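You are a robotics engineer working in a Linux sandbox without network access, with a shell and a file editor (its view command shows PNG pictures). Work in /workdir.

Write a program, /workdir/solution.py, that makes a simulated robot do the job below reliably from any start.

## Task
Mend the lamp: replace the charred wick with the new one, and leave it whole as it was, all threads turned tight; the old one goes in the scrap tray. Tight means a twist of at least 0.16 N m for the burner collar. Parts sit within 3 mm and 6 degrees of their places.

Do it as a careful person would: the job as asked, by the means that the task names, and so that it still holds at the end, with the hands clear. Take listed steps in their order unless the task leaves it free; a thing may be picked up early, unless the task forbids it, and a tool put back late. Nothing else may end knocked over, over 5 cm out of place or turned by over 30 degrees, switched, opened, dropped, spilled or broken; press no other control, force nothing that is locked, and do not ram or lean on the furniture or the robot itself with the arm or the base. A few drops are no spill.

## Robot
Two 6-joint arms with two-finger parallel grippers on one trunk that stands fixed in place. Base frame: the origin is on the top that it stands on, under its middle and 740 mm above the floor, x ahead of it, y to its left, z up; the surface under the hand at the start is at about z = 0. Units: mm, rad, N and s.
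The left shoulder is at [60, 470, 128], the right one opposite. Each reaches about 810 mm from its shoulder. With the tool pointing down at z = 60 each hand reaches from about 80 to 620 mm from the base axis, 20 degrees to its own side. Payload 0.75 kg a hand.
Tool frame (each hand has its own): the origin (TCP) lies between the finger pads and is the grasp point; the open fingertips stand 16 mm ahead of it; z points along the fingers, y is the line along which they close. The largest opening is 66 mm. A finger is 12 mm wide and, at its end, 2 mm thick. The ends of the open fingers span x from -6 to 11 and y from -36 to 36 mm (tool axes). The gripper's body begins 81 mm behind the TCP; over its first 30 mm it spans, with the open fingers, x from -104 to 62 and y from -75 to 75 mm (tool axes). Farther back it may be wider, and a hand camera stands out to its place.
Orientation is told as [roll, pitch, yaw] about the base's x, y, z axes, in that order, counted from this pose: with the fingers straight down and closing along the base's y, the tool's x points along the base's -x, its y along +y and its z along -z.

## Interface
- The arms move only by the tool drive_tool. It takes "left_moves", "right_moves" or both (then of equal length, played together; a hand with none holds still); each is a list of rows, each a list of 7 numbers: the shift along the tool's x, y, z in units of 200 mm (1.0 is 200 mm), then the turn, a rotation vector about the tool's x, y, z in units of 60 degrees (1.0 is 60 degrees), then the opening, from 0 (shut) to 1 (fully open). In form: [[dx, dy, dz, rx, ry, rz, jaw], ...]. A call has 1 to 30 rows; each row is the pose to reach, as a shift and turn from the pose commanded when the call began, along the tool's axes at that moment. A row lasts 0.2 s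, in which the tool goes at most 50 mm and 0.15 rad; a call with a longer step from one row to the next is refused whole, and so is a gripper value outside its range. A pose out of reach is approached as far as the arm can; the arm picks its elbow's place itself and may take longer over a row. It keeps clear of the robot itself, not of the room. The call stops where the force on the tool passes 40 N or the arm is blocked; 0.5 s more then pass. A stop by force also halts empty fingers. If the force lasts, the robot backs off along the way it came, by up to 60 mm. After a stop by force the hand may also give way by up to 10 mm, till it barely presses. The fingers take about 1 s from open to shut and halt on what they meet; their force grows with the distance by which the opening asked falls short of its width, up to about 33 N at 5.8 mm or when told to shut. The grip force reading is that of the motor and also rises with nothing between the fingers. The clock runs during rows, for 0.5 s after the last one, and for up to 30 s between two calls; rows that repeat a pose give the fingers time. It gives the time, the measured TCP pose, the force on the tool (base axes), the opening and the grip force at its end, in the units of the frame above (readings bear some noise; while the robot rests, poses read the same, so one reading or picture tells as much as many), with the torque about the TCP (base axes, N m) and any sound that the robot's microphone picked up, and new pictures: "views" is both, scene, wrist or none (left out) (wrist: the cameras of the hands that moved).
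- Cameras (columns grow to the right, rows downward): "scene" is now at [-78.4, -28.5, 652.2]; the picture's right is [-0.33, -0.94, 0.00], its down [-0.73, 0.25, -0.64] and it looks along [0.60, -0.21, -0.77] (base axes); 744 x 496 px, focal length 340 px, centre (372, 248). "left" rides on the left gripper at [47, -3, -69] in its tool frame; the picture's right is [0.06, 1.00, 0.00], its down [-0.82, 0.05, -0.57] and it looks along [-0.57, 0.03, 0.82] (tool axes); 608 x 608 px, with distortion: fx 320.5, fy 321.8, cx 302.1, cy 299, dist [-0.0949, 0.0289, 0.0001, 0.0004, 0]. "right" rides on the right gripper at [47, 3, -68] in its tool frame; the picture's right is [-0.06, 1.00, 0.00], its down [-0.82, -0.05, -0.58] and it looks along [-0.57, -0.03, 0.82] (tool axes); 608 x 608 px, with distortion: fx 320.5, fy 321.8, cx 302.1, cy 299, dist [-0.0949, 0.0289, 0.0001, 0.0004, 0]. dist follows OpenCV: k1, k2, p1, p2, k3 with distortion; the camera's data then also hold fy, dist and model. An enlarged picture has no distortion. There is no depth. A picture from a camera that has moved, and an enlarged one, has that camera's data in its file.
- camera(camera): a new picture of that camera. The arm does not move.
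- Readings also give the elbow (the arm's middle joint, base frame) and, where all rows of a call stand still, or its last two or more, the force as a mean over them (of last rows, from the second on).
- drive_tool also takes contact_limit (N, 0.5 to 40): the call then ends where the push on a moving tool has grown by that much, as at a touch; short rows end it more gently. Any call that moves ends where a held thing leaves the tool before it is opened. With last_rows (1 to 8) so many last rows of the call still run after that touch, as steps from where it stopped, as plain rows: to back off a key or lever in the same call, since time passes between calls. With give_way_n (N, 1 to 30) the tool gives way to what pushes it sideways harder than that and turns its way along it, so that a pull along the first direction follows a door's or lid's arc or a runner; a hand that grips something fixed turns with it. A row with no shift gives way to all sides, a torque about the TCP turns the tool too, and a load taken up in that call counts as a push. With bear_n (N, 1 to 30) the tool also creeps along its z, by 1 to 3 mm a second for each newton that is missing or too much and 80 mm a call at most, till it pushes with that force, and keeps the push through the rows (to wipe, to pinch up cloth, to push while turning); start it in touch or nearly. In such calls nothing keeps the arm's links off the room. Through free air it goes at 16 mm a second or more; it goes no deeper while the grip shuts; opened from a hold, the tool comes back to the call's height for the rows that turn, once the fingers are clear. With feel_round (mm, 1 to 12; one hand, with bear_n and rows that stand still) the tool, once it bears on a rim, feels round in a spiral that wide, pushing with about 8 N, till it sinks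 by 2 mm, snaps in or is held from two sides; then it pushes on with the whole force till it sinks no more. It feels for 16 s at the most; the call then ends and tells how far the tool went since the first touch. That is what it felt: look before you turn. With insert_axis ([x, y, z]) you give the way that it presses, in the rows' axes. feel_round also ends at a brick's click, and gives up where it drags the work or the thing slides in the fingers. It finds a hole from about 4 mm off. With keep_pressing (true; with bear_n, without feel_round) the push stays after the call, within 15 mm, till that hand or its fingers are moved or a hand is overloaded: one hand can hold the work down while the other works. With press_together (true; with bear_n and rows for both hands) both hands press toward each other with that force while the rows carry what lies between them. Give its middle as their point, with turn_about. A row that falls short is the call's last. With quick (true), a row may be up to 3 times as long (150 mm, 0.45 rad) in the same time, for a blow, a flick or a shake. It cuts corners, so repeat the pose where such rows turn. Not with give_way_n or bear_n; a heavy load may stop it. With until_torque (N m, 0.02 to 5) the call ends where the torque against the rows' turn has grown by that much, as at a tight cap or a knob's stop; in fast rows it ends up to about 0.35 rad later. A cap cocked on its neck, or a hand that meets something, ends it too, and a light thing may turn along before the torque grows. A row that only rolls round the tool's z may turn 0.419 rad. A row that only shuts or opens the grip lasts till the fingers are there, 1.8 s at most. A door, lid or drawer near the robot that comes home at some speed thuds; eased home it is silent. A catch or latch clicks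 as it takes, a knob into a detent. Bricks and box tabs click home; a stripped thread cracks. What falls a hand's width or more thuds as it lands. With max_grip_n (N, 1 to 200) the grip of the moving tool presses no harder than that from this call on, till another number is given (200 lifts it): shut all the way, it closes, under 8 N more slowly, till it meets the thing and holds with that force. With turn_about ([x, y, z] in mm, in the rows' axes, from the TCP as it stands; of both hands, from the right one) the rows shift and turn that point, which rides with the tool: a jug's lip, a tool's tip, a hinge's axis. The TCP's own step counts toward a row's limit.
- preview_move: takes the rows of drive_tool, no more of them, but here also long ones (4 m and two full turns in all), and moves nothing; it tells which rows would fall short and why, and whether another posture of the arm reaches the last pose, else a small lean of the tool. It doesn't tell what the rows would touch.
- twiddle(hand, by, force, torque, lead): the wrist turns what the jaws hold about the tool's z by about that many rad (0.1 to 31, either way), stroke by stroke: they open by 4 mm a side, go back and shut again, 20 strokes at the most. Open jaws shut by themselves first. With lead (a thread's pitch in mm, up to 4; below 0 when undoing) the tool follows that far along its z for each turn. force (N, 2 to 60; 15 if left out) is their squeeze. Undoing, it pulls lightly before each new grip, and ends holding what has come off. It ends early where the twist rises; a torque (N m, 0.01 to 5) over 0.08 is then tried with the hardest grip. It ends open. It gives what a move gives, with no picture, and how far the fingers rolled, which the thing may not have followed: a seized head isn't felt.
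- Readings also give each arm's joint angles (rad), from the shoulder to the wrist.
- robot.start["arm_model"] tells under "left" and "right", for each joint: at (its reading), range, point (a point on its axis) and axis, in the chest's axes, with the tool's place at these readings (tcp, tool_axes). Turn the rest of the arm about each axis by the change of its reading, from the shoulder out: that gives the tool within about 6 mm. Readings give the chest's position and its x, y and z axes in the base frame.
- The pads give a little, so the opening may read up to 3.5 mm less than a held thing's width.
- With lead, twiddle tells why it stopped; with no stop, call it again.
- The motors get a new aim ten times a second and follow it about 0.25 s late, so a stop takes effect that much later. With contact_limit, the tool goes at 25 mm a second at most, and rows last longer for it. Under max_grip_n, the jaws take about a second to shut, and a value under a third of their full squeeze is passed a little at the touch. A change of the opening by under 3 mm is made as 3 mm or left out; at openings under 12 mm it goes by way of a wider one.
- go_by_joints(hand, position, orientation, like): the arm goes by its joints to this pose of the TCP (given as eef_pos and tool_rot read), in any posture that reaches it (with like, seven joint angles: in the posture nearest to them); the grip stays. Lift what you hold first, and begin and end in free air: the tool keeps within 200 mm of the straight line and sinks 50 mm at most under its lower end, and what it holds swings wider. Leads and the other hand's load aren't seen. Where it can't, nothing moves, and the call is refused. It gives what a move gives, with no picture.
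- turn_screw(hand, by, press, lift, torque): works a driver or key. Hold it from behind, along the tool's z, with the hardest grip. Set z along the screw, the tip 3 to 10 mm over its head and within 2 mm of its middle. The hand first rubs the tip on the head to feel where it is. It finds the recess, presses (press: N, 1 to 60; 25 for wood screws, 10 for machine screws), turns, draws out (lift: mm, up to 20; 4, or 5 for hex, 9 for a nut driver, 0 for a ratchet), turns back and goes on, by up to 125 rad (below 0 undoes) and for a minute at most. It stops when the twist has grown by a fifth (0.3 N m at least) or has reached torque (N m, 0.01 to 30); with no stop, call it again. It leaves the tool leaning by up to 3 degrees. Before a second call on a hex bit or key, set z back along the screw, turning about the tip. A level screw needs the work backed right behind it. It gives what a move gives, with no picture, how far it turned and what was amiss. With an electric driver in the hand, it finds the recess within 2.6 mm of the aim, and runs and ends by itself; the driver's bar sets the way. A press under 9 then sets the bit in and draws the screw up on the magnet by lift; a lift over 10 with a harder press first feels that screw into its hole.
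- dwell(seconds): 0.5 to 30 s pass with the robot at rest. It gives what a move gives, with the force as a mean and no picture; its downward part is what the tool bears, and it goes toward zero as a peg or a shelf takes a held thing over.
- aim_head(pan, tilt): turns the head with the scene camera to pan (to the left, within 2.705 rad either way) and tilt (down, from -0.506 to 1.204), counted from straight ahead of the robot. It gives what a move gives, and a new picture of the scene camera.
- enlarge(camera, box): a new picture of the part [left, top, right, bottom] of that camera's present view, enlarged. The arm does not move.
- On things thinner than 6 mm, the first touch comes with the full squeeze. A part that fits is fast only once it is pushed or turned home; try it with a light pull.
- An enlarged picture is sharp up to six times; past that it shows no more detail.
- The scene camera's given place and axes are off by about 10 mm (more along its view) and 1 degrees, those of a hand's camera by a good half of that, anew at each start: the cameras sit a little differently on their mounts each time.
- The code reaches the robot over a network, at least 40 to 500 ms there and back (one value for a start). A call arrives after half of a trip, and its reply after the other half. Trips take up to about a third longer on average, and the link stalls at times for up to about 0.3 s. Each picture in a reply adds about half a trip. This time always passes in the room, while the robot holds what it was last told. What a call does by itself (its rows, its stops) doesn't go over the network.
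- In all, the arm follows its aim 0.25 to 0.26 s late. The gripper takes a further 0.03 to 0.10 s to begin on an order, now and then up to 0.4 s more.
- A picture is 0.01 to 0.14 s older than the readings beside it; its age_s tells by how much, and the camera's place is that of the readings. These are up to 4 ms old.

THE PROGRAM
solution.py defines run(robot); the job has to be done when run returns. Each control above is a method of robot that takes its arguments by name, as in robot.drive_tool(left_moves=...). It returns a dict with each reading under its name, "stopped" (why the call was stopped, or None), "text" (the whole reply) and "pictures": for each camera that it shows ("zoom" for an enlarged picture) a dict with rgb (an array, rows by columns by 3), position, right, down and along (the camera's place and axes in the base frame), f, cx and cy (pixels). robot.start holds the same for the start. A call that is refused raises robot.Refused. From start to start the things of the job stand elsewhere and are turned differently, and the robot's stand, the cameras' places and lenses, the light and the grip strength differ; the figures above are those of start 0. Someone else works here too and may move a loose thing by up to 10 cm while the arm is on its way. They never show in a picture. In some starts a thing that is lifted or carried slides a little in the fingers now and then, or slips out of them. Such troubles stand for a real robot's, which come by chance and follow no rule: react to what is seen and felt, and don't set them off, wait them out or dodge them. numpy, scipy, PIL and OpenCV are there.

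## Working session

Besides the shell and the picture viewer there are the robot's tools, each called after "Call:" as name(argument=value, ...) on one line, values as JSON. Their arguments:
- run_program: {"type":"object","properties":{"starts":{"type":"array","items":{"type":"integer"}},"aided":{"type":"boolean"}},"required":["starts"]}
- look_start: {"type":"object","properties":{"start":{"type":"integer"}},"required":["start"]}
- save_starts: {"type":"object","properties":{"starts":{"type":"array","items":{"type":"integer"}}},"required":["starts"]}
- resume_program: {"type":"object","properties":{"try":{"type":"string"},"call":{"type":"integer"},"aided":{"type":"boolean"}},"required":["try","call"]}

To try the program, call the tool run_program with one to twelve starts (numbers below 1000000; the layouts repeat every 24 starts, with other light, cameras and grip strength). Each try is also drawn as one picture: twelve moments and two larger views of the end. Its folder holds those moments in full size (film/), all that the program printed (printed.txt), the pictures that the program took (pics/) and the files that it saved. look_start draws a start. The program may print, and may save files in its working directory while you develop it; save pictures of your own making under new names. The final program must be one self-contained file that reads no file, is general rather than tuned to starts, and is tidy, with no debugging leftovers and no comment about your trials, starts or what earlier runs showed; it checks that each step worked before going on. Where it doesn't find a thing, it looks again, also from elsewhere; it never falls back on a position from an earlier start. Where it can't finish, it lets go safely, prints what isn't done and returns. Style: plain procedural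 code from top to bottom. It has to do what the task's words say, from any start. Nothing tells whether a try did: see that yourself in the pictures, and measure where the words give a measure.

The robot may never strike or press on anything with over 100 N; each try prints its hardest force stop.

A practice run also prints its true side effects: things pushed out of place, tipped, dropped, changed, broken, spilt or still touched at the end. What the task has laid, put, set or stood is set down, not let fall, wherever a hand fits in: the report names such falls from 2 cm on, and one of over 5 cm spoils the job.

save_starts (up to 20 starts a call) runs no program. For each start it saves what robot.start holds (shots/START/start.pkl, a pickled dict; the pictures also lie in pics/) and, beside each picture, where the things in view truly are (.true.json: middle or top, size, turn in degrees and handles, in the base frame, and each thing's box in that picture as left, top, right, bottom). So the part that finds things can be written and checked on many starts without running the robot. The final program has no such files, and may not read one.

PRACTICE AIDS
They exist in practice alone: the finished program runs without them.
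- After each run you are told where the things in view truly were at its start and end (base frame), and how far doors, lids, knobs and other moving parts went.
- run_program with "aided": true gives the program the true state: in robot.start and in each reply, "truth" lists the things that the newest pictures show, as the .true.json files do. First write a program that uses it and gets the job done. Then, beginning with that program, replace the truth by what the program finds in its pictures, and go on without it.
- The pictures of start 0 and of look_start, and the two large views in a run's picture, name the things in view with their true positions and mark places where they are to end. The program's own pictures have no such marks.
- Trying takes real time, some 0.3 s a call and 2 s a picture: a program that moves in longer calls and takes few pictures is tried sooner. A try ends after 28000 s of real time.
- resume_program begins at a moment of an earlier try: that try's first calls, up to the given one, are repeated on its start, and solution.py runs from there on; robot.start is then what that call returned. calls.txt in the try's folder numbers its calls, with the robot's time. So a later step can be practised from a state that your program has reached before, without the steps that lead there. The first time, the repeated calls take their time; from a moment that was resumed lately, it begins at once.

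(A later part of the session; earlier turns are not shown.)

Call:
run_program(starts=[3], aided=true)

```text
start 3: the program ran to its end; ended at 2 s after 4 calls; force stops 0; side effects: none; picture: runs/003_start3/film.png
truly, at the start (base frame, mm): oil lamp base middle [249.0, 171.0, 71.0], turned -119.0 degrees; new wick middle [436.0, 161.0, 28.0], turned -55.0 degrees; flame spreader middle [249.0, 171.0, 142.0], turned -119.0 degrees; chimney gallery middle [249.0, 171.0, 111.0], turned -119.0 degrees; glass chimney middle [249.0, 171.0, 178.0], turned -119.0 degrees; burner collar middle [249.0, 171.0, 108.0], turned -119.0 degrees; charred wick middle [249.0, 171.0, 113.0], turned -119.0 degrees; scrap tray top [321.0, -200.0, 4.0], turned -105.0 degrees; spreader block middle [400.0, 270.0, 12.0], turned -90.0 degrees; scrap tray middle [321.0, -200.0, 15.0], turned -105.0 degrees; lamp leaflet middle [631.0, 149.0, 133.0], turned -92.0 degrees
truly, at the end (base frame, mm): oil lamp base middle [249.0, 171.0, 71.0], turned -119.0 degrees; new wick middle [436.0, 161.0, 28.0], turned -55.0 degrees; flame spreader middle [249.0, 171.0, 142.0], turned -119.0 degrees; chimney gallery middle [249.0, 171.0, 111.0], turned -119.0 degrees; glass chimney middle [249.0, 171.0, 178.0], turned -119.0 degrees; burner collar middle [249.0, 171.0, 108.0], turned -119.0 degrees; charred wick middle [249.0, 171.0, 113.0], turned -119.0 degrees; scrap tray top [321.0, -200.0, 4.0], turned -105.0 degrees; spreader block middle [400.0, 270.0, 12.0], turned -90.0 degrees; scrap tray middle [321.0, -200.0, 15.0], turned -105.0 degrees; lamp leaflet middle [631.0, 149.0, 133.0], turned -92.0 degrees
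 (496, 744, 3)
{'position': array([-91.4,  16.8, 635.2]), 'right': array([ 0.2377, -0.9714,  0.    ]), 'down': array([-0.8623, -0.211 , -0.4603]), 'along': array([ 0.4471,  0.1094, -0.8877]), 'f': 1237.0, 'cx': 515.7, 'cy': 437.8, 'age_s': 0.025} (496, 744, 3)
t: 1.8
left_eef_pos: [287.1, 304.8, 309.1]
left_tool_rot: [0.009, 0.01, -0.001]
left_wrist_force: [-0.6, 1.3, -1.1]
left_torque: [-0.09, -0.08, -0.02]
left_grip_width: 65.9
left_finger_force: 0.0
left_joint angles: [0.63, -0.218, 0.0, 1.536, -0.002, 1.838, 0.627]
left_elbow: [53.9, 473.9, 433.9]
right_eef_pos: [300.6, -469.8, 325.0]
right_tool_rot: [-0.002, 0.012, 0.005]
right_wrist_force: [-1.1, 0.7, -2.2]
right_torque: [-0.06, -0.19, 0.01]
right_grip_width: 65.9
right_finger_force: 0.1
right_joint angles: [0.002, -0.333, 0.0, 1.587, -0.002, 1.902, -0.003]
right_elbow: [18.1, -470.2, 430.9]
chest position: [0.0, 0.1, 128.1]
chest axes: [[1.0, 0.0, 0.0], [0.0, 1.0, 0.0], [0.0, 0.0, 1.0]]
head pan, tilt: [0.201, 0.6]
[{'name': 'oil lamp base', 'centre': [249.0, 171.0, 71.0], 'size': [140.0, 140.0, 141.0], 'yaw': -119.0, 'tilt': 0, 'foot_top_z': [0.0, 141.0]}, {'name': 'new wick', 'centre': [436.0, 161.0, 28.0], 'size': [32.0, 30.0, 55.0], 'yaw': -55.0, 'tilt': 0, 'foot_top_z': [0.0, 55.0]}, {'name': 'flame spreader', 'centre': [249.0, 171.0, 142.0], 'size': [29.0, 29.0, 37.0], 'yaw': -119.0, 'tilt': 0, 'foot_top_z': [123.0, 160.0]}, {'name': 'chimney gallery', 'centre': [249.0, 171.0, 111.0], 'size': [58.0, 58.0, 24.0], 'yaw': -119.0, 'tilt': 0, 'foot_top_z': [99.0, 123.0]}, {'name': 'glass chimney', 'centre': [249.0, 171.0, 178.0], 'size': [58.0, 58.0, 150.0], 'yaw': -119.0, 'tilt': 0, 'foot_top_z': [103.0, 253.0]}, {'name': 'burner collar', 'centre': [249.0, 171.0, 108.0], 'size': [54.0, 54.0, 46.0], 'yaw': -119.0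, 'tilt': 0, 'foot_top_z': [85.0, 131.0]}, {'name': 'charred wick', 'centre': [249.0, 171.0, 113.0], 'size': [32.0, 30.0, 55.0], 'yaw': -119.0, 'tilt': 0, 'foot_top_z': [85.0, 140.0]}, {'name': 'scrap tray', 'top': [321.0, -200.0, 4.0], 'size': [116.0, 96.0], 'yaw': -105.0}, {'name': 'spreader block', 'centre': [400.0, 270.0, 12.0], 'size': [60.0, 60.0, 24.0], 'yaw': -90.0, 'tilt': 0, 'foot_top_z': [0.0, 24.0]}, {'name': 'scrap tray', 'centre': [321.0, -200.0, 15.0], 'size': [130.0, 110.0, 30.0], 'yaw': -105.0, 'tilt': 0, 'foot_top_z': [0.0, 30.0]}, {'name': 'lamp leaflet', 'centre': [631.0, 149.0, 133.0], 'size': [420.0, 193.0, 265.0], 'yaw': -92.0, 'tilt': 0, 'foot_top_z': [0.0, 265.0]}]
```

```bash
cd /workdir; ls -R runs/003_start3; cat runs/003_start3/printed.txt | head -30; cat runs/003_start3/calls.txt; python3 -c "
from PIL import Image
import glob
fs=sorted(glob.glob('runs/003_start3/pics/*zoom*.png'))
W=Image.new('RGB',(744*2,496*2))
for i,f in enumerate(fs): W.paste(Image.open(f),((i%2)*744,(i//2)*496))
W.save('view/a.png')"
```

```text
runs/003_start3:
calls.txt
film
film.png
pics
printed.txt
solution.py

runs/003_start3/film:
00_0s.png
01_0s.png
02_0s.png
03_2s.png
04_2s.png
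05_2s.png
06_2s.png
07_2s.png
08_2s.png
09_2s.png
10_2s.png
11_2s.png

runs/003_start3/pics:
000_left.json
000_left.png
000_right.json
000_right.png
000_scene.json
000_scene.png
001_zoom.json
001_zoom.png
002_zoom.json
002_zoom.png
003_scene.json
003_scene.png
004_zoom.json
004_zoom.png
['Refused', 'start']
3.31 times; it has an f, cx and cy of its own
{'position': array([-91.4,  16.8, 635.2]), 'right': array([ 0.2377, -0.9714,  0.    ]), 'down': array([-0.8623, -0.211 , -0.4603]), 'along': array([ 0.4471,  0.1094, -0.8877]), 'f': 1195.7, 'cx': 295.9, 'cy': 820.1, 'age_s': 0.032} (496, 744, 3)
{'position': array([-91.4,  16.8, 635.2]), 'right': array([ 0.2377, -0.9714,  0.    ]), 'down': array([-0.8623, -0.211 , -0.4603]), 'along': array([ 0.4471,  0.1094, -0.8877]), 'f': 1237.0, 'cx': 515.7, 'cy': 437.8, 'age_s': 0.025} (496, 744, 3)
t: 1.8
left_eef_pos: [287.1, 304.8, 309.1]
left_tool_rot: [0.009, 0.01, -0.001]
left_wrist_force: [-0.6, 1.3, -1.1]
left_torque: [-0.09, -0.08, -0.02]
left_grip_width: 65.9
left_finger_force: 0.0
left_joint angles: [0.63, -0.218, 0.0, 1.536, -0.002, 1.838, 0.627]
left_elbow: [53.9, 473.9, 433.9]
right_eef_pos: [300.6, -469.8, 325.0]
right_tool_rot: [-0.002, 0.012, 0.005]
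right_wrist_force: [-1.1, 0.7, -2.2]
right_torque: [-0.06, -0.19, 0.01]
right_grip_width: 65.9
right_finger_force: 0.1
right_joint angles: [0.002, -0.333, 0.0, 1.587, -0.002, 1.902, -0.003]
right_elbow: [18.1, -470.2, 430.9]
chest position: [0.0, 0.1, 128.1]
chest axes: [[1.0, 0.0, 0.0], [0.0, 1.0, 0.0], [0.0, 0.0, 1.0]]
head pan, tilt: [0.201, 0.6]
[{'name': 'oil lamp base', 'centre': [249.0, 171.0, 71.0], 'size': [140.0, 140.0, 141.0], 'yaw': -119.0, 'tilt': 0, 'foot_top_z': [0.0, 141.0]}, {'name': 'new wick', 'centre': [436.0, 161.0, 28.0], 'size': [32.0, 30.0, 55.0], 'yaw': -55.0, 'tilt': 0, 'foot_top_z': [0.0, 55.0]}, {'name': 'flame spreader', 'centre': [249.0, 171.0, 142.0], 'size': [29.0, 29.0, 37.0], 'yaw': -119.0, 'tilt': 0, 'foot_top_z': [123.0, 160.0]}, {'name': 'chimney gallery', 'centre': [249.0, 171.0, 111.0], 'size': [58.0, 58.0, 24.0], 'yaw': -119.0, 'tilt': 0, 'foot_top_z': [99.0, 123.0]}, {'name': 'glass chimney', 'centre': [249.0, 171.0, 178.0], 'size': [58.0, 58.0, 150.0], 'yaw': -119.0, 'tilt': 0, 'foot_top_z': [103.0, 253.0]}, {'name': 'burner collar', 'centre': [249.0, 171.0, 108.0], 'size': [54.0, 54.0, 46.0], 'yaw': -119.0, 'tilt': 0, 'foot_top_z': [85.0, 131.0]}, {'name': 'charred wick', 'centre': [249.0, 171.0, 113.0], 'size': [32.0, 30.0, 55.0], 'yaw': -119.0, 'tilt': 0, 'foot_top_z': [85.0, 140.0]}, {'name': 'scrap tray', 'top': [321.0, -200.0, 4.0], 'size': [116.0, 96.0], 'yaw': -105.0}, {'name': 'spreader block', 'centre': [400.0, 270.0, 12.0], 'size': [60.0, 60.0, 24.0], 'yaw': -90.0, 'tilt': 0, 'foot_top_z': [0.0, 24.0]}, {'name': 'scrap tray', 'centre': [321.0, -200.0, 15.0], 'size': [130.0, 110.0, 30.0], 'yaw': -105.0, 'tilt': 0, 'foot_top_z': [0.0, 30.0]}, {'name': 'lamp leaflet', 'centre': [631.0, 149.0, 133.0], 'size': [420.0, 193.0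, 265.0], 'yaw': -92.0, 'tilt': 0, 'foot_top_z': [0.0, 265.0]}]
1 0.1 s enlarge
2 0.3 s enlarge
3 1.8 s aim_head
4 1.9 s enlarge
```

View /workdir/view/a.png

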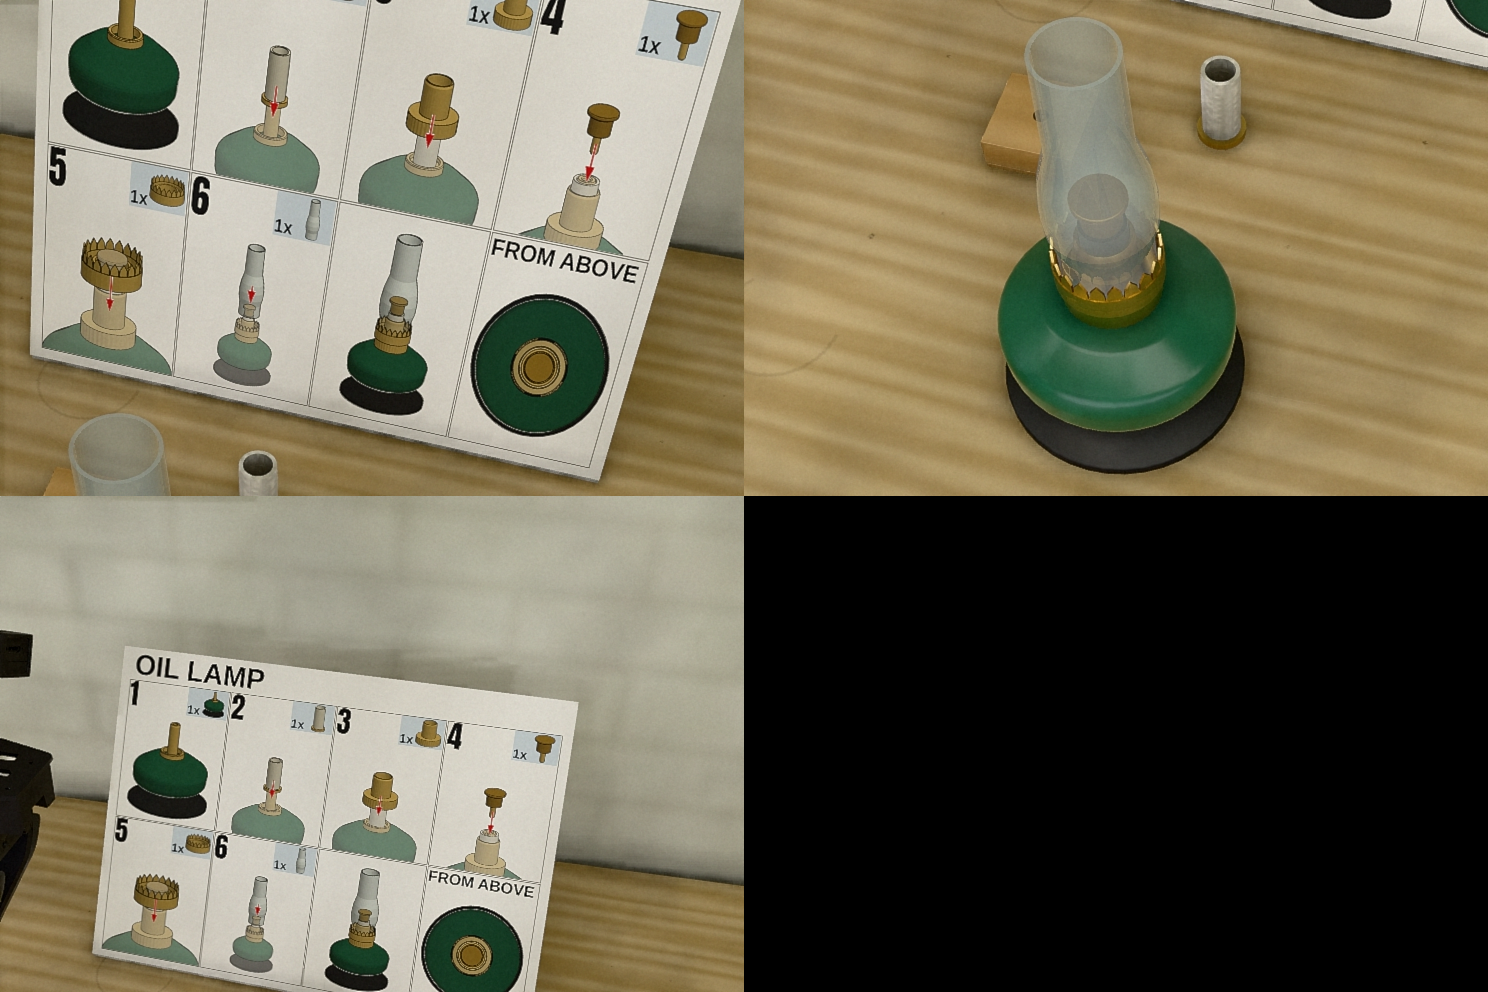

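```bash
cd /workdir; python3 - <<'E'
import json
S={}
for s in range(24):
    for c in ('scene','left','right'):
        for t in json.load(open(f'shots/{s}/pics/000_{c}.true.json'))['things']:
            S.setdefault((t['name'],str(t['size']),str(t.get('foot_top_z'))),set()).add(s)
for k,v in S.items(): print(k,len(v))
E
cat > solution.py <<'E'
import numpy as np
def run(robot):
    r=robot.aim_head(pan=0.2,tilt=0.6)
    for b in ([312,195,392,250],[370,200,450,255],[305,250,385,305],[365,258,445,313]):
        r=robot.enlarge(camera='scene',box=b)
        print(r['text'], r['pictures']['zoom']['f'])
    for k in range(3):
        r=robot.drive_tool(right_moves=[[0,0.1*i,0,0,0,0,1] for i in range(1,6)],views='none')
        print(r['text'])
    r=robot.preview_move(right_moves=[[0,0.1*i,0,0,0,0,1] for i in range(1,6)])
    print(r)
    r=robot.camera(camera='right')
    print({k:v for k,v in r.items() if k!='pictures'})
    r=robot.dwell(seconds=1)
    print({k:v for k,v in r.items() if k!='pictures'})
E
```

```text
('oil lamp base', '[140.0, 140.0, 141.0]', '[0.0, 141.0]') 24
('new wick', '[32.0, 30.0, 55.0]', '[0.0, 55.0]') 24
('flame spreader', '[29.0, 29.0, 37.0]', '[123.0, 160.0]') 24
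('chimney gallery', '[58.0, 58.0, 24.0]', '[99.0, 123.0]') 24
('glass chimney', '[58.0, 58.0, 150.0]', '[103.0, 253.0]') 24
('burner collar', '[54.0, 54.0, 46.0]', '[85.0, 131.0]') 24
('charred wick', '[32.0, 30.0, 55.0]', '[85.0, 140.0]') 24
('scrap tray', '[116.0, 96.0]', 'None') 24
('scrap tray', '[130.0, 110.0, 30.0]', '[0.0, 30.0]') 21
('spreader block', '[60.0, 60.0, 24.0]', '[0.0, 24.0]') 24
('lamp leaflet', '[420.0, 193.0, 265.0]', '[0.0, 265.0]') 22
```

Call:
run_program(starts=[3])

```text
start 3: the program ran to its end; ended at 9 s after 11 calls; force stops 0; side effects: none; picture: runs/004_start3/film.png
truly, at the start (base frame, mm): oil lamp base middle [249.0, 171.0, 71.0], turned -119.0 degrees; new wick middle [436.0, 161.0, 28.0], turned -55.0 degrees; flame spreader middle [249.0, 171.0, 142.0], turned -119.0 degrees; chimney gallery middle [249.0, 171.0, 111.0], turned -119.0 degrees; glass chimney middle [249.0, 171.0, 178.0], turned -119.0 degrees; burner collar middle [249.0, 171.0, 108.0], turned -119.0 degrees; charred wick middle [249.0, 171.0, 113.0], turned -119.0 degrees; scrap tray top [321.0, -200.0, 4.0], turned -105.0 degrees; spreader block middle [400.0, 270.0, 12.0], turned -90.0 degrees; scrap tray middle [321.0, -200.0, 15.0], turned -105.0 degrees; lamp leaflet middle [631.0, 149.0, 133.0], turned -92.0 degrees
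truly, at the end (base frame, mm): oil lamp base middle [249.0, 171.0, 71.0], turned -119.0 degrees; new wick middle [436.0, 161.0, 28.0], turned -55.0 degrees; flame spreader middle [249.0, 171.0, 142.0], turned -119.0 degrees; chimney gallery middle [249.0, 171.0, 111.0], turned -119.0 degrees; glass chimney middle [249.0, 171.0, 178.0], turned -119.0 degrees; burner collar middle [249.0, 171.0, 108.0], turned -119.0 degrees; charred wick middle [249.0, 171.0, 113.0], turned -119.0 degrees; scrap tray top [321.0, -200.0, 4.0], turned -105.0 degrees; scrap tray middle [321.0, -200.0, 15.0], turned -105.0 degrees; spreader block middle [400.0, 270.0, 12.0], turned -90.0 degrees; lamp leaflet middle [631.0, 149.0, 133.0], turned -92.0 degrees
87.0, 415.0]
right joints allow a turn about the tool's z of: [2.094, -3.84]
chest position: [0.0, 0.1, 128.1]
chest axes: [[1.0, 0.0, 0.0], [0.0, 1.0, 0.0], [0.0, 0.0, 1.0]]
head pan, tilt: [0.201, 0.6]
{'stopped': None, 'text': 'right hand would fall short: row 5 (row 5: joint 5 at its end (1 is at the shoulder); short by 15.0 mm and 0.0 rad; no clear posture reaches the last pose from here; it does with the tool turned by [0.524, 0.0, 0.0] rad about the base axes)', 'right hand would fall short': 'row 5 (row 5: joint 5 at its end (1 is at the shoulder); short by 15.0 mm and 0.0 rad; no clear posture reaches the last pose from here; it does with the tool turned by [0.524, 0.0, 0.0] rad about the base axes)', 'pictures': {}}
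{'stopped': None, 'text': 'taken', 'taken': ''}
{'stopped': None, 'text': 't: 9.1\nleft_eef_pos: [287.2, 304.8, 309.3]\nleft_tool_rot: [0.009, 0.01, -0.001]\nleft_wrist_force: [-1.1, 1.2, -0.8]\nleft_mean force: [-0.84, 0.5, -0.99]\nleft_torque: [-0.08, -0.06, -0.04]\nleft_grip_width: 65.9\nleft_finger_force: 0.1\nleft_joint angles: [0.63, -0.218, 0.0, 1.536, -0.002, 1.838, 0.627]\nleft_elbow: [55.1, 473.9, 434.1]\nright_eef_pos: [299.8, -170.4, 321.9]\nright_tool_rot: [-0.014, 0.007, 0.007]\nright_wrist_force: [-4.1, -6.9, -6.7]\nright_mean force: [-5.92, -7.5, -7.44]\nright_torque: [0.1, -0.2, -0.03]\nright_grip_width: 65.9\nright_finger_force: 0.1\nright_joint angles: [0.897, 0.161, 0.0, 1.045, -0.003, 1.951, 0.888]\nright_elbow: [127.1, -387.1, 415.0]\nchest position: [0.0, 0.1, 128.1]\nchest axes: [[1.0, 0.0, 0.0], [0.0, 1.0, 0.0], [0.0, 0.0, 1.0]]\nhead pan, tilt: [0.201, 0.6]', 't': 9.1, 'left_eef_pos': [287.2, 304.8, 309.3], 'left_tool_rot': [0.009, 0.01, -0.001], 'left_wrist_force': [-1.1, 1.2, -0.8], 'left_mean force': [-0.84, 0.5, -0.99], 'left_torque': [-0.08, -0.06, -0.04], 'left_grip_width': 65.9, 'left_finger_force': 0.1, 'left_joint angles': [0.63, -0.218, 0.0, 1.536, -0.002, 1.838, 0.627], 'left_elbow': [55.1, 473.9, 434.1], 'right_eef_pos': [299.8, -170.4, 321.9], 'right_tool_rot': [-0.014, 0.007, 0.007], 'right_wrist_force': [-4.1, -6.9, -6.7], 'right_mean force': [-5.92, -7.5, -7.44], 'right_torque': [0.1, -0.2, -0.03], 'right_grip_width': 65.9, 'right_finger_force': 0.1, 'right_joint angles': [0.897, 0.161, 0.0, 1.045, -0.003, 1.951, 0.888], 'right_elbow': [127.1, -387.1, 415.0], 'chest position': [0.0, 0.1, 128.1], 'chest axes': [[1.0, 0.0, 0.0], [0.0, 1.0, 0.0], [0.0, 0.0, 1.0]], 'head pan, tilt': [0.201, 0.6]}
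```

```bash
cd /workdir; cat > tools/mont.py <<'E'
import sys, glob
from PIL import Image, ImageDraw
def mont(files, out, cols=2, w=None, label=True):
    ims=[Image.open(f).convert('RGB') for f in files]
    if w: ims=[i.resize((w,int(i.height*w/i.width)),Image.LANCZOS) for i in ims]
    W=max(i.width for i in ims); H=max(i.height for i in ims)
    rows=(len(ims)+cols-1)//cols
    M=Image.new('RGB',(W*cols,H*rows))
    for k,i in enumerate(ims):
        if label: ImageDraw.Draw(i).text((3,3),files[k].split('/')[-1],fill=(255,0,255))
        M.paste(i,((k%cols)*W,(k//cols)*H))
    M.save(out)
if __name__=='__main__':
    cols=int(sys.argv[1]); w=int(sys.argv[2])
    mont(sys.argv[3:],'/workdir/view/a.png',cols,w or None)
E
grep -v "^left\|^chest\|^head" runs/004_start3/printed.txt | head -42 | cut -c1-200; python3 tools/mont.py 2 0 runs/004_start3/pics/*zoom.png
```

```text
9.02 times; it has an f, cx and cy of its own 3261.1
9.02 times; it has an f, cx and cy of its own 3261.1
9.02 times; it has an f, cx and cy of its own 3261.1
9.02 times; it has an f, cx and cy of its own 3261.1
t: 3.8
right_eef_pos: [298.0, -372.1, 322.8]
right_tool_rot: [-0.009, 0.018, 0.009]
right_wrist_force: [-5.5, -2.1, -6.0]
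right_torque: [-0.09, 0.2, 0.01]
right_grip_width: 65.9
right_finger_force: 0.0
right_joint angles: [0.393, -0.278, 0.0, 1.545, -0.002, 1.895, 0.382]
right_elbow: [37.1, -480.0, 433.0]
right joints allow a turn about the tool's z of: [2.618, -3.316]
t: 5.4
right_eef_pos: [298.5, -271.3, 321.6]
right_tool_rot: [-0.016, 0.014, 0.009]
right_wrist_force: [-4.4, -5.2, -5.6]
right_torque: [-0.2, 0.13, 0.01]
right_grip_width: 65.9
right_finger_force: 0.0
right_joint angles: [0.696, -0.105, 0.0, 1.375, -0.003, 1.892, 0.686]
right_elbow: [80.9, -452.2, 433.2]
right joints allow a turn about the tool's z of: [2.269, -3.665]
t: 7.2
right_eef_pos: [299.6, -170.7, 321.4]
right_tool_rot: [-0.014, 0.007, 0.007]
right_wrist_force: [-6.3, -7.9, -7.6]
right_torque: [0.14, -0.22, 0.02]
right_grip_width: 65.9
right_finger_force: 0.0
right_joint angles: [0.897, 0.159, 0.0, 1.049, -0.003, 1.95, 0.888]
right_elbow: [126.0, -387.0, 415.0]
right joints allow a turn about the tool's z of: [2.094, -3.84]
{'stopped': None, 'text': 'right hand would fall short: row 5 (row 5: joint 5 at its end (1 is at the shoulder); short by 15.0 mm and 0.0 rad; no clear posture reaches the last pose from here; it does
{'stopped': None, 'text': 'taken', 'taken': ''}
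{'stopped': None, 'text': 't: 9.1\nleft_eef_pos: [287.2, 304.8, 309.3]\nleft_tool_rot: [0.009, 0.01, -0.001]\nleft_wrist_force: [-1.1, 1.2, -0.8]\nleft_mean force: [-0.84, 0.5, -0.99]\nleft_torque: [-
```

View /workdir/view/a.png

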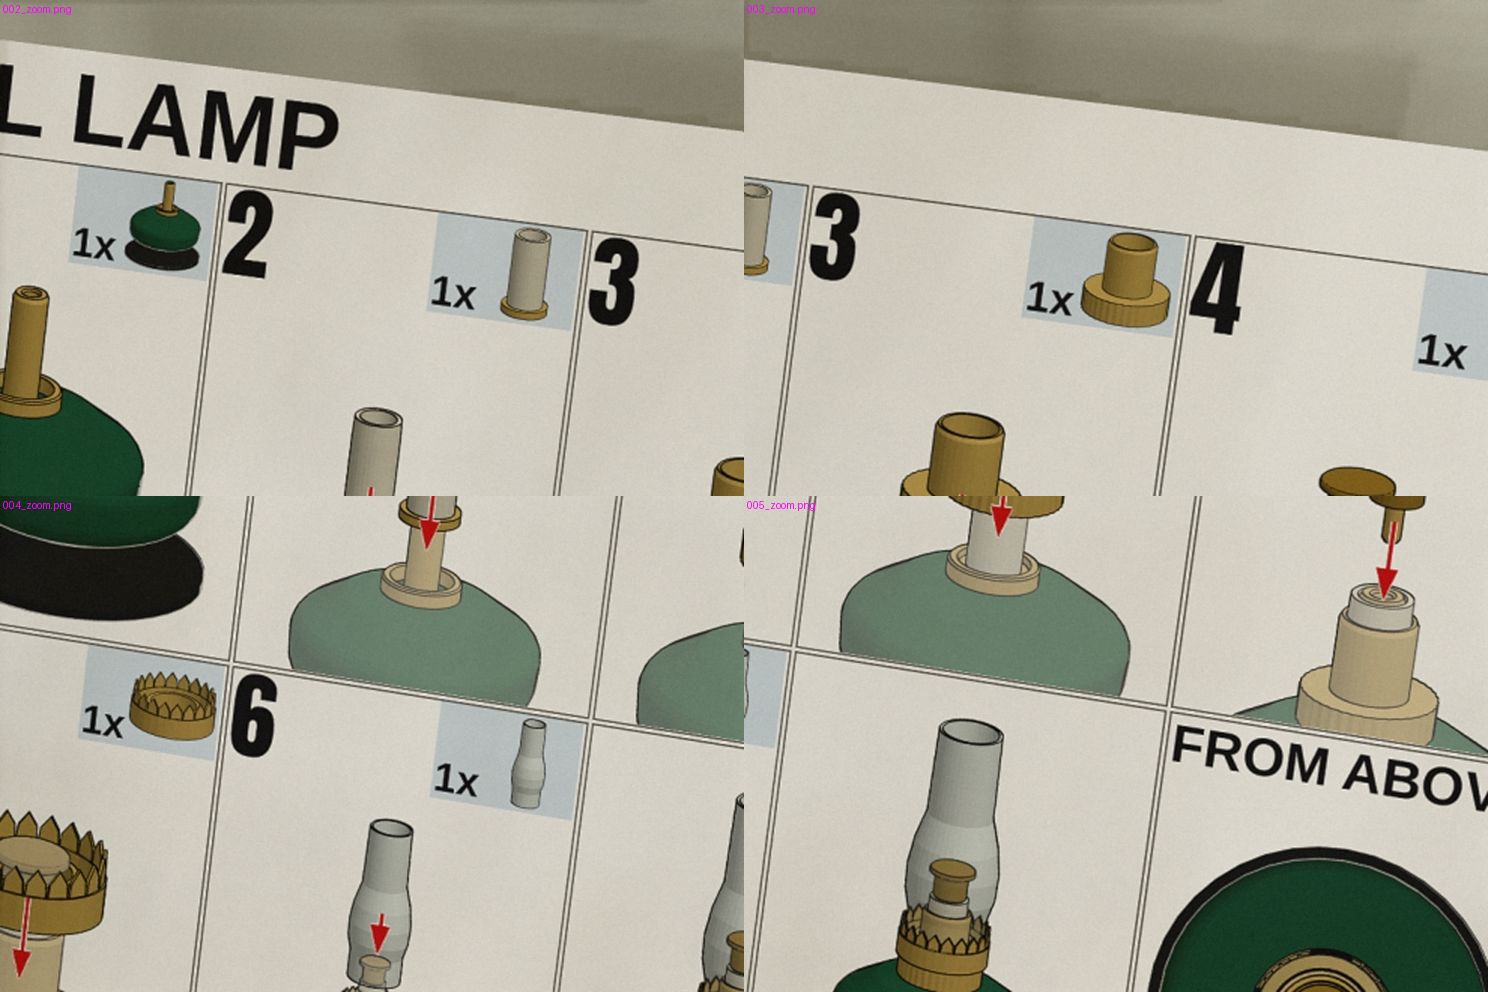

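```bash
cd /workdir; mkdir -p src; cat > src/base0.py <<'E'
import numpy as np, pickle
from scipy.spatial.transform import Rotation as Rot
R0=np.diag([-1.,1.,-1.])
SH={'left':np.array([60.,470.,128.]),'right':np.array([60.,-470.,128.])}
class S: pass
LOG=[]
def call(name,tag='',**kw):
    r=getattr(S.robot,name)(**kw)
    if 'left_eef_pos' in r:
        S.r=r
    if 'truth' in r and r['truth']:
        for t in r['truth']:
            if 'centre' in t: S.truth[t['name']]=t
    LOG.append(dict(name=name,tag=tag,kw=kw,r={k:v for k,v in r.items() if k!='pictures'},pics=r.get('pictures',{}),state={k:v for k,v in S.r.items() if k not in('pictures','text')},truth=dict(S.truth)))
    if r.get('stopped'): print('STOPPED',name,r['stopped'])
    return r
def init(robot):
    S.robot=robot; S.r=robot.start; S.truth={}
    for t in robot.start.get('truth') or []:
        if 'centre' in t: S.truth[t['name']]=t
    S.jaw={h:min(1,max(0,robot.start[h+'_grip_width']/66)) if robot.start[h+'_finger_force']<3 else 0. for h in SH}
def save(): pickle.dump(LOG,open('log.pkl','wb'))
def pose(h):
    return np.array(S.r[h+'_eef_pos'],float), Rot.from_euler('xyz',S.r[h+'_tool_rot']).as_matrix()@R0
def ori(az,pitch=0.,spin=0.):
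    return Rot.from_euler('z',az).as_matrix()@Rot.from_euler('y',-pitch).as_matrix()@R0@Rot.from_euler('z',spin).as_matrix()
def azim(h,p): return np.arctan2(p[1]-SH[h][1],p[0]-SH[h][0])
def step(h,dp,dr=np.zeros(3),mm=25.,rad=0.12,hold=0,views='none',tag='',**kw):
    p,R=pose(h)
    a=R.T@np.asarray(dp,float); b=R.T@np.asarray(dr,float)
    n=int(min(30-hold,max(1,np.ceil(np.linalg.norm(a)/mm),np.ceil(np.linalg.norm(b)/rad))))
    rows=[list(np.r_[a*min(i,n)/n/200,b*min(i,n)/n/np.radians(60),S.jaw[h]]) for i in range(1,n+1+hold)]
    return call('drive_tool',tag=tag,views=views,**{h+'_moves':[[float(x) for x in r] for r in rows]},**kw)
def goto(h,p1,R1=None,tol=1.,tries=3,**kw):
    for k in range(tries):
        p,R=pose(h)
        dr=np.zeros(3) if R1 is None else Rot.from_matrix(R1@R.T).as_rotvec()
        if np.linalg.norm(p1-p)<tol and np.linalg.norm(dr)<0.005*tol: break
        r=step(h,p1-p,dr,**kw)
        if r.get('stopped'): break
    return r if k else None
def grip(h,w,**kw):
    S.jaw[h]=float(np.clip(w/66,0,1))
    return call('drive_tool',views='none',**{h+'_moves':[[0,0,0,0,0,0,S.jaw[h]]]},**kw)
def show(h,tag=''):
    r=S.r
    print(tag,'t',r['t'],r[h+'_eef_pos'],r[h+'_tool_rot'],'F',r[h+'_wrist_force'],'T',r[h+'_torque'],'w',r[h+'_grip_width'],r[h+'_finger_force'])
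def snap(c,tag=''): return call('camera',tag=tag,camera=c)['pictures'][c]
def zoom(c,box,tag=''): return call('enlarge',tag=tag,camera=c,box=[int(round(b)) for b in box])['pictures']['zoom']
def project(pic,P):
    P=np.atleast_2d(P)-pic['position']
    x=P@pic['right']/(P@pic['along']); y=P@pic['down']/(P@pic['along'])
    if pic.get('dist') is not None:
        k=pic['dist']; r2=x*x+y*y; g=1+k[0]*r2+k[1]*r2*r2
        x,y=x*g,y*g
    return np.c_[pic['f']*x+pic['cx'],pic.get('fy',pic['f'])*y+pic['cy']]
def T(n): return np.array(S.truth[n]['centre'],float)
E
cat > src/e1.py <<'E'
def run(robot):
    init(robot); h='left'
    L=T('oil lamp base'); az=azim(h,L); u=np.array([np.cos(az),np.sin(az),0])
    p,R=pose(h)
    goto(h,np.r_[(L-u*170)[:2],308],ori(az,np.radians(55)),tries=1); show(h)
    for d,z in ((170,220),(110,140),(200,55)):
        goto(h,np.r_[(L-u*d)[:2],z],ori(az,np.radians(55))); show(h)
        snap(h,'side%d'%z)
        if z==140: zoom(h,[204,204,404,404],'z140')
        if z==55: zoom(h,[184,150,424,390],'z55')
    goto(h,np.r_[(L-u*200)[:2],150],ori(az,np.radians(55)))
    goto(h,np.r_[(L-u*110)[:2],150],ori(az,0)); show(h)
    snap(h,'top')
    for ax in (0,1,2):
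        e=np.eye(3)[ax]
        for s in [1]*5+[-1]*8+[1]*3:
            step(h,e*s*1.0); show(h,'%d %+d'%(ax,s))
    save()
E
cat src/base0.py src/e1.py > solution.py
```

```text
(no output)
```

Call:
run_program(starts=[0], aided=true)

```text
start 0: the program ran to its end; ended at 56 s after 70 calls; force stops 0; side effects: lamp chimney is still touched; picture: runs/005_start0/film.png
truly, at the start (base frame, mm): oil lamp base middle [338.0, 31.0, 71.0], turned -83.0 degrees; new wick middle [381.0, -114.0, 28.0], turned 149.0 degrees; flame spreader middle [338.0, 31.0, 142.0], turned -83.0 degrees; chimney gallery middle [338.0, 31.0, 111.0], turned -84.0 degrees; glass chimney middle [338.0, 31.0, 178.0], turned -84.0 degrees; burner collar middle [338.0, 31.0, 108.0], turned -83.0 degrees; charred wick middle [338.0, 31.0, 113.0], turned -83.0 degrees; scrap tray top [282.0, -198.0, 4.0], turned -94.0 degrees; scrap tray middle [282.0, -198.0, 15.0], turned -94.0 degrees; spreader block middle [400.0, 220.0, 12.0], turned -90.0 degrees; lamp leaflet middle [596.0, -1.0, 133.0], turned -99.0 degrees
truly, at the end (base frame, mm): oil lamp base middle [338.0, 31.0, 71.0], turned -83.0 degrees; new wick middle [381.0, -114.0, 28.0], turned 149.0 degrees; flame spreader middle [338.0, 31.0, 142.0], turned -83.0 degrees; chimney gallery middle [339.0, 31.0, 111.0], turned -83.0 degrees; glass chimney middle [339.0, 29.0, 178.0], turned -83.0 degrees; burner collar middle [338.0, 31.0, 108.0], turned -83.0 degrees; charred wick middle [338.0, 31.0, 113.0], turned -83.0 degrees; scrap tray top [282.0, -198.0, 4.0], turned -94.0 degrees; spreader block middle [400.0, 220.0, 12.0], turned -90.0 degrees; scrap tray middle [282.0, -198.0, 15.0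], turned -94.0 degrees; lamp leaflet middle [596.0, -1.0, 133.0], turned -99.0 degrees
1.36, -0.87, -0.09] w 66.0 0.1
1 -1 t 40.4 [280.7, 119.2, 155.8] [0.003, -0.024, -1.012] F [-4.7, 6.5, 8.1] T [-1.38, -0.84, -0.13] w 66.0 0.1
1 -1 t 41.2 [281.0, 118.4, 156.0] [0.003, -0.024, -1.012] F [-4.3, 5.5, 9.0] T [-1.35, -0.8, -0.11] w 66.0 0.0
1 -1 t 41.9 [281.2, 117.7, 156.1] [0.004, -0.024, -1.014] F [-3.9, 6.3, 9.2] T [-1.37, -0.78, -0.12] w 66.0 0.1
1 +1 t 42.7 [281.2, 117.7, 156.1] [0.003, -0.025, -1.012] F [-2.4, 2.7, 9.4] T [-1.24, -0.76, -0.09] w 66.0 0.1
1 +1 t 43.5 [281.2, 117.7, 156.1] [0.003, -0.025, -1.012] F [1.2, -2.4, 12.6] T [-1.17, -0.7, -0.06] w 66.0 0.1
1 +1 t 44.2 [280.9, 118.2, 156.0] [0.003, -0.025, -1.012] F [1.1, -5.6, 13.0] T [-1.11, -0.64, -0.12] w 66.0 0.2
2 +1 t 45.0 [281.1, 118.1, 156.1] [0.003, -0.023, -1.012] F [1.3, -2.0, 11.0] T [-1.29, -0.77, -0.12] w 66.0 0.0
2 +1 t 45.8 [280.8, 118.5, 156.3] [0.004, -0.021, -1.013] F [-0.1, -0.7, 9.9] T [-1.32, -0.77, -0.1] w 66.0 0.0
2 +1 t 46.5 [280.3, 119.1, 156.3] [0.004, -0.019, -1.013] F [-2.0, 1.4, 8.7] T [-1.26, -0.72, -0.07] w 66.0 0.1
2 +1 t 47.3 [280.2, 119.7, 156.6] [0.003, -0.016, -1.012] F [-2.4, 2.5, 7.9] T [-1.25, -0.69, -0.11] w 66.0 0.0
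2 +1 t 48.0 [280.1, 119.9, 156.8] [0.004, -0.014, -1.011] F [-2.5, 2.8, 7.6] T [-1.18, -0.67, -0.06] w 66.0 0.1
2 -1 t 48.8 [280.1, 120.0, 156.8] [0.004, -0.014, -1.011] F [-3.0, 2.5, 7.0] T [-1.1, -0.6, -0.04] w 66.0 0.0
2 -1 t 49.6 [280.1, 120.1, 156.8] [0.004, -0.014, -1.011] F [-0.5, -0.4, 9.1] T [-0.93, -0.5, -0.06] w 66.0 0.0
2 -1 t 50.4 [280.3, 119.7, 156.6] [0.004, -0.016, -1.011] F [0.0, -2.4, 11.3] T [-0.75, -0.41, -0.11] w 66.0 0.1
2 -1 t 51.1 [280.6, 119.4, 156.4] [0.004, -0.019, -1.011] F [0.1, -1.6, 12.9] T [-0.7, -0.39, -0.05] w 66.0 0.1
2 -1 t 51.9 [280.6, 119.3, 156.3] [0.004, -0.019, -1.011] F [-1.1, -1.3, 12.1] T [-0.85, -0.47, -0.03] w 66.0 0.0
2 -1 t 52.6 [280.7, 118.7, 156.2] [0.004, -0.023, -1.01] F [0.9, -2.8, 13.4] T [-0.94, -0.53, -0.08] w 66.0 0.0
2 -1 t 53.4 [281.0, 118.2, 155.8] [0.004, -0.026, -1.011] F [1.0, -2.3, 14.3] T [-1.04, -0.61, -0.1] w 66.0 0.1
2 -1 t 54.2 [281.2, 118.1, 155.5] [0.004, -0.026, -1.011] F [0.6, -3.4, 14.0] T [-1.08, -0.64, -0.06] w 66.0 0.1
2 +1 t 54.9 [281.2, 118.2, 155.5] [0.004, -0.026, -1.011] F [0.9, -1.9, 13.1] T [-1.25, -0.72, -0.09] w 66.0 0.0
2 +1 t 55.7 [281.2, 118.2, 155.5] [0.004, -0.026, -1.011] F [-1.4, -0.8, 10.3] T [-1.36, -0.81, -0.03] w 66.0 0.1
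2 +1 t 56.5 [280.5, 118.9, 155.6] [0.004, -0.024, -1.01] F [-3.0, 3.2, 9.7] T [-1.48, -0.87, -0.06] w 66.0 0.1
```

```bash
cd /workdir; D=$(ls -d runs/* | tail -1); ls $D; python3 tools/mont.py 3 0 $(ls $D/pics/*.png | grep -v /000_); cat $D/printed.txt
```

```text
calls.txt
film
film.png
log.pkl
pics
printed.txt
solution.py
 t 3.0 [246.4, 174.7, 307.4] [0.003, -0.957, -1.01] F [2.0, -4.4, 3.4] T [0.15, 0.07, -0.01] w 66.0 0.1
 t 5.9 [246.1, 175.3, 216.7] [0.0, -0.951, -1.01] F [-2.5, 2.4, -1.3] T [-0.18, -0.13, -0.01] w 66.0 0.1
 t 9.1 [279.6, 122.3, 141.3] [-0.002, -0.969, -1.004] F [-0.1, 0.5, 2.0] T [0.18, 0.07, -0.02] w 66.0 0.1
 t 12.6 [230.9, 199.7, 54.6] [0.002, -0.963, -1.011] F [0.8, -0.5, 2.5] T [-0.21, -0.08, 0.02] w 66.0 0.0
 t 19.6 [279.8, 120.5, 156.6] [0.002, -0.019, -1.012] F [-3.6, 3.4, 10.2] T [-0.97, -0.58, -0.11] w 66.0 0.1
0 +1 t 20.4 [280.0, 120.2, 156.6] [0.002, -0.019, -1.014] F [-5.4, 5.7, 10.7] T [-1.05, -0.57, -0.11] w 66.0 0.1
0 +1 t 21.2 [280.1, 120.1, 156.6] [0.002, -0.019, -1.014] F [-5.7, 5.7, 9.6] T [-1.03, -0.57, -0.1] w 66.0 0.1
0 +1 t 21.9 [280.4, 119.5, 156.5] [0.001, -0.019, -1.016] F [-5.2, 4.8, 9.9] T [-1.08, -0.64, -0.1] w 66.0 0.1
0 +1 t 22.7 [280.8, 119.6, 156.5] [0.001, -0.021, -1.018] F [-5.5, 5.4, 10.1] T [-1.08, -0.67, -0.07] w 66.0 0.0
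0 +1 t 23.5 [281.9, 119.0, 156.5] [0.002, -0.021, -1.021] F [-5.3, 5.6, 9.4] T [-1.16, -0.71, -0.1] w 66.0 0.0
0 -1 t 24.2 [282.1, 119.0, 156.5] [0.002, -0.021, -1.021] F [-4.3, 2.9, 10.0] T [-1.14, -0.68, -0.13] w 66.0 0.1
0 -1 t 25.0 [282.1, 119.0, 156.6] [0.002, -0.021, -1.021] F [-3.4, 3.4, 10.4] T [-1.12, -0.66, -0.13] w 66.0 0.1
0 -1 t 25.8 [282.1, 119.0, 156.6] [0.002, -0.021, -1.021] F [-2.0, 0.6, 11.3] T [-1.07, -0.66, -0.14] w 66.0 0.0
0 -1 t 26.6 [282.1, 119.1, 156.5] [0.002, -0.021, -1.021] F [-0.6, -2.3, 12.5] T [-1.05, -0.64, -0.16] w 66.0 0.1
0 -1 t 27.4 [281.4, 118.7, 156.5] [0.001, -0.021, -1.02] F [1.3, -2.0, 13.8] T [-0.99, -0.59, -0.15] w 66.0 0.0
0 -1 t 28.1 [280.8, 118.6, 156.4] [0.002, -0.021, -1.018] F [0.8, -2.3, 12.3] T [-1.05, -0.58, -0.11] w 66.0 0.1
0 -1 t 28.9 [280.1, 118.9, 156.4] [0.002, -0.021, -1.014] F [2.7, -3.6, 14.0] T [-0.97, -0.56, -0.07] w 66.0 0.0
0 -1 t 29.7 [279.6, 119.3, 156.3] [0.002, -0.021, -1.01] F [2.1, -4.3, 12.9] T [-0.97, -0.52, -0.07] w 66.0 0.2
0 +1 t 30.4 [279.6, 119.3, 156.3] [0.002, -0.021, -1.01] F [1.3, -2.7, 13.1] T [-0.99, -0.55, -0.11] w 66.0 0.0
0 +1 t 31.2 [279.5, 119.2, 156.3] [0.002, -0.021, -1.01] F [-1.5, -0.8, 12.7] T [-1.11, -0.56, -0.05] w 66.0 0.1
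0 +1 t 32.0 [279.5, 119.2, 156.3] [0.002, -0.021, -1.01] F [-1.3, 0.7, 11.7] T [-1.08, -0.59, -0.07] w 66.0 0.1
1 +1 t 32.7 [279.6, 119.2, 156.3] [0.002, -0.021, -1.01] F [-0.5, 0.3, 12.0] T [-1.06, -0.58, -0.05] w 66.0 0.1
1 +1 t 33.5 [279.6, 119.3, 156.3] [0.002, -0.021, -1.01] F [1.8, -3.8, 13.5] T [-0.98, -0.51, -0.06] w 66.0 0.0
1 +1 t 34.2 [279.5, 120.3, 155.9] [0.002, -0.021, -1.01] F [0.9, -4.1, 12.9] T [-0.94, -0.54, 0.0] w 66.0 0.1
1 +1 t 35.0 [279.5, 121.0, 155.9] [0.002, -0.021, -1.01] F [1.8, -5.2, 12.7] T [-0.93, -0.51, -0.06] w 66.0 0.0
1 +1 t 35.8 [279.5, 121.2, 155.8] [0.001, -0.023, -1.012] F [2.1, -5.6, 13.5] T [-0.78, -0.47, -0.01] w 66.0 0.1
1 -1 t 36.6 [279.5, 121.3, 155.7] [0.001, -0.023, -1.012] F [3.3, -6.3, 13.2] T [-0.78, -0.43, -0.01] w 66.0 0.1
1 -1 t 37.3 [279.5, 121.3, 155.8] [0.001, -0.023, -1.012] F [-2.6, 2.2, 7.7] T [-1.0, -0.59, -0.06] w 66.0 0.1
1 -1 t 38.1 [279.5, 121.3, 155.8] [0.001, -0.023, -1.012] F [-3.6, 2.1, 8.7] T [-0.99, -0.59, -0.04] w 66.0 0.0
1 -1 t 38.9 [279.8, 120.9, 155.8] [0.003, -0.023, -1.012] F [-5.1, 6.1, 9.4] T [-1.29, -0.8, -0.07] w 66.0 0.0
1 -1 t 39.6 [280.4, 119.7, 155.7] [0.003, -0.024, -1.012] F [-4.6, 6.1, 9.1] T [-1.36, -0.87, -0.09] w 66.0 0.1
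1 -1 t 40.4 [280.7, 119.2, 155.8] [0.003, -0.024, -1.012] F [-4.7, 6.5, 8.1] T [-1.38, -0.84, -0.13] w 66.0 0.1
1 -1 t 41.2 [281.0, 118.4, 156.0] [0.003, -0.024, -1.012] F [-4.3, 5.5, 9.0] T [-1.35, -0.8, -0.11] w 66.0 0.0
1 -1 t 41.9 [281.2, 117.7, 156.1] [0.004, -0.024, -1.014] F [-3.9, 6.3, 9.2] T [-1.37, -0.78, -0.12] w 66.0 0.1
1 +1 t 42.7 [281.2, 117.7, 156.1] [0.003, -0.025, -1.012] F [-2.4, 2.7, 9.4] T [-1.24, -0.76, -0.09] w 66.0 0.1
1 +1 t 43.5 [281.2, 117.7, 156.1] [0.003, -0.025, -1.012] F [1.2, -2.4, 12.6] T [-1.17, -0.7, -0.06] w 66.0 0.1
1 +1 t 44.2 [280.9, 118.2, 156.0] [0.003, -0.025, -1.012] F [1.1, -5.6, 13.0] T [-1.11, -0.64, -0.12] w 66.0 0.2
2 +1 t 45.0 [281.1, 118.1, 156.1] [0.003, -0.023, -1.012] F [1.3, -2.0, 11.0] T [-1.29, -0.77, -0.12] w 66.0 0.0
2 +1 t 45.8 [280.8, 118.5, 156.3] [0.004, -0.021, -1.013] F [-0.1, -0.7, 9.9] T [-1.32, -0.77, -0.1] w 66.0 0.0
2 +1 t 46.5 [280.3, 119.1, 156.3] [0.004, -0.019, -1.013] F [-2.0, 1.4, 8.7] T [-1.26, -0.72, -0.07] w 66.0 0.1
2 +1 t 47.3 [280.2, 119.7, 156.6] [0.003, -0.016, -1.012] F [-2.4, 2.5, 7.9] T [-1.25, -0.69, -0.11] w 66.0 0.0
2 +1 t 48.0 [280.1, 119.9, 156.8] [0.004, -0.014, -1.011] F [-2.5, 2.8, 7.6] T [-1.18, -0.67, -0.06] w 66.0 0.1
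2 -1 t 48.8 [280.1, 120.0, 156.8] [0.004, -0.014, -1.011] F [-3.0, 2.5, 7.0] T [-1.1, -0.6, -0.04] w 66.0 0.0
2 -1 t 49.6 [280.1, 120.1, 156.8] [0.004, -0.014, -1.011] F [-0.5, -0.4, 9.1] T [-0.93, -0.5, -0.06] w 66.0 0.0
2 -1 t 50.4 [280.3, 119.7, 156.6] [0.004, -0.016, -1.011] F [0.0, -2.4, 11.3] T [-0.75, -0.41, -0.11] w 66.0 0.1
2 -1 t 51.1 [280.6, 119.4, 156.4] [0.004, -0.019, -1.011] F [0.1, -1.6, 12.9] T [-0.7, -0.39, -0.05] w 66.0 0.1
2 -1 t 51.9 [280.6, 119.3, 156.3] [0.004, -0.019, -1.011] F [-1.1, -1.3, 12.1] T [-0.85, -0.47, -0.03] w 66.0 0.0
2 -1 t 52.6 [280.7, 118.7, 156.2] [0.004, -0.023, -1.01] F [0.9, -2.8, 13.4] T [-0.94, -0.53, -0.08] w 66.0 0.0
2 -1 t 53.4 [281.0, 118.2, 155.8] [0.004, -0.026, -1.011] F [1.0, -2.3, 14.3] T [-1.04, -0.61, -0.1] w 66.0 0.1
2 -1 t 54.2 [281.2, 118.1, 155.5] [0.004, -0.026, -1.011] F [0.6, -3.4, 14.0] T [-1.08, -0.64, -0.06] w 66.0 0.1
2 +1 t 54.9 [281.2, 118.2, 155.5] [0.004, -0.026, -1.011] F [0.9, -1.9, 13.1] T [-1.25, -0.72, -0.09] w 66.0 0.0
2 +1 t 55.7 [281.2, 118.2, 155.5] [0.004, -0.026, -1.011] F [-1.4, -0.8, 10.3] T [-1.36, -0.81, -0.03] w 66.0 0.1
2 +1 t 56.5 [280.5, 118.9, 155.6] [0.004, -0.024, -1.01] F [-3.0, 3.2, 9.7] T [-1.48, -0.87, -0.06] w 66.0 0.1
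```

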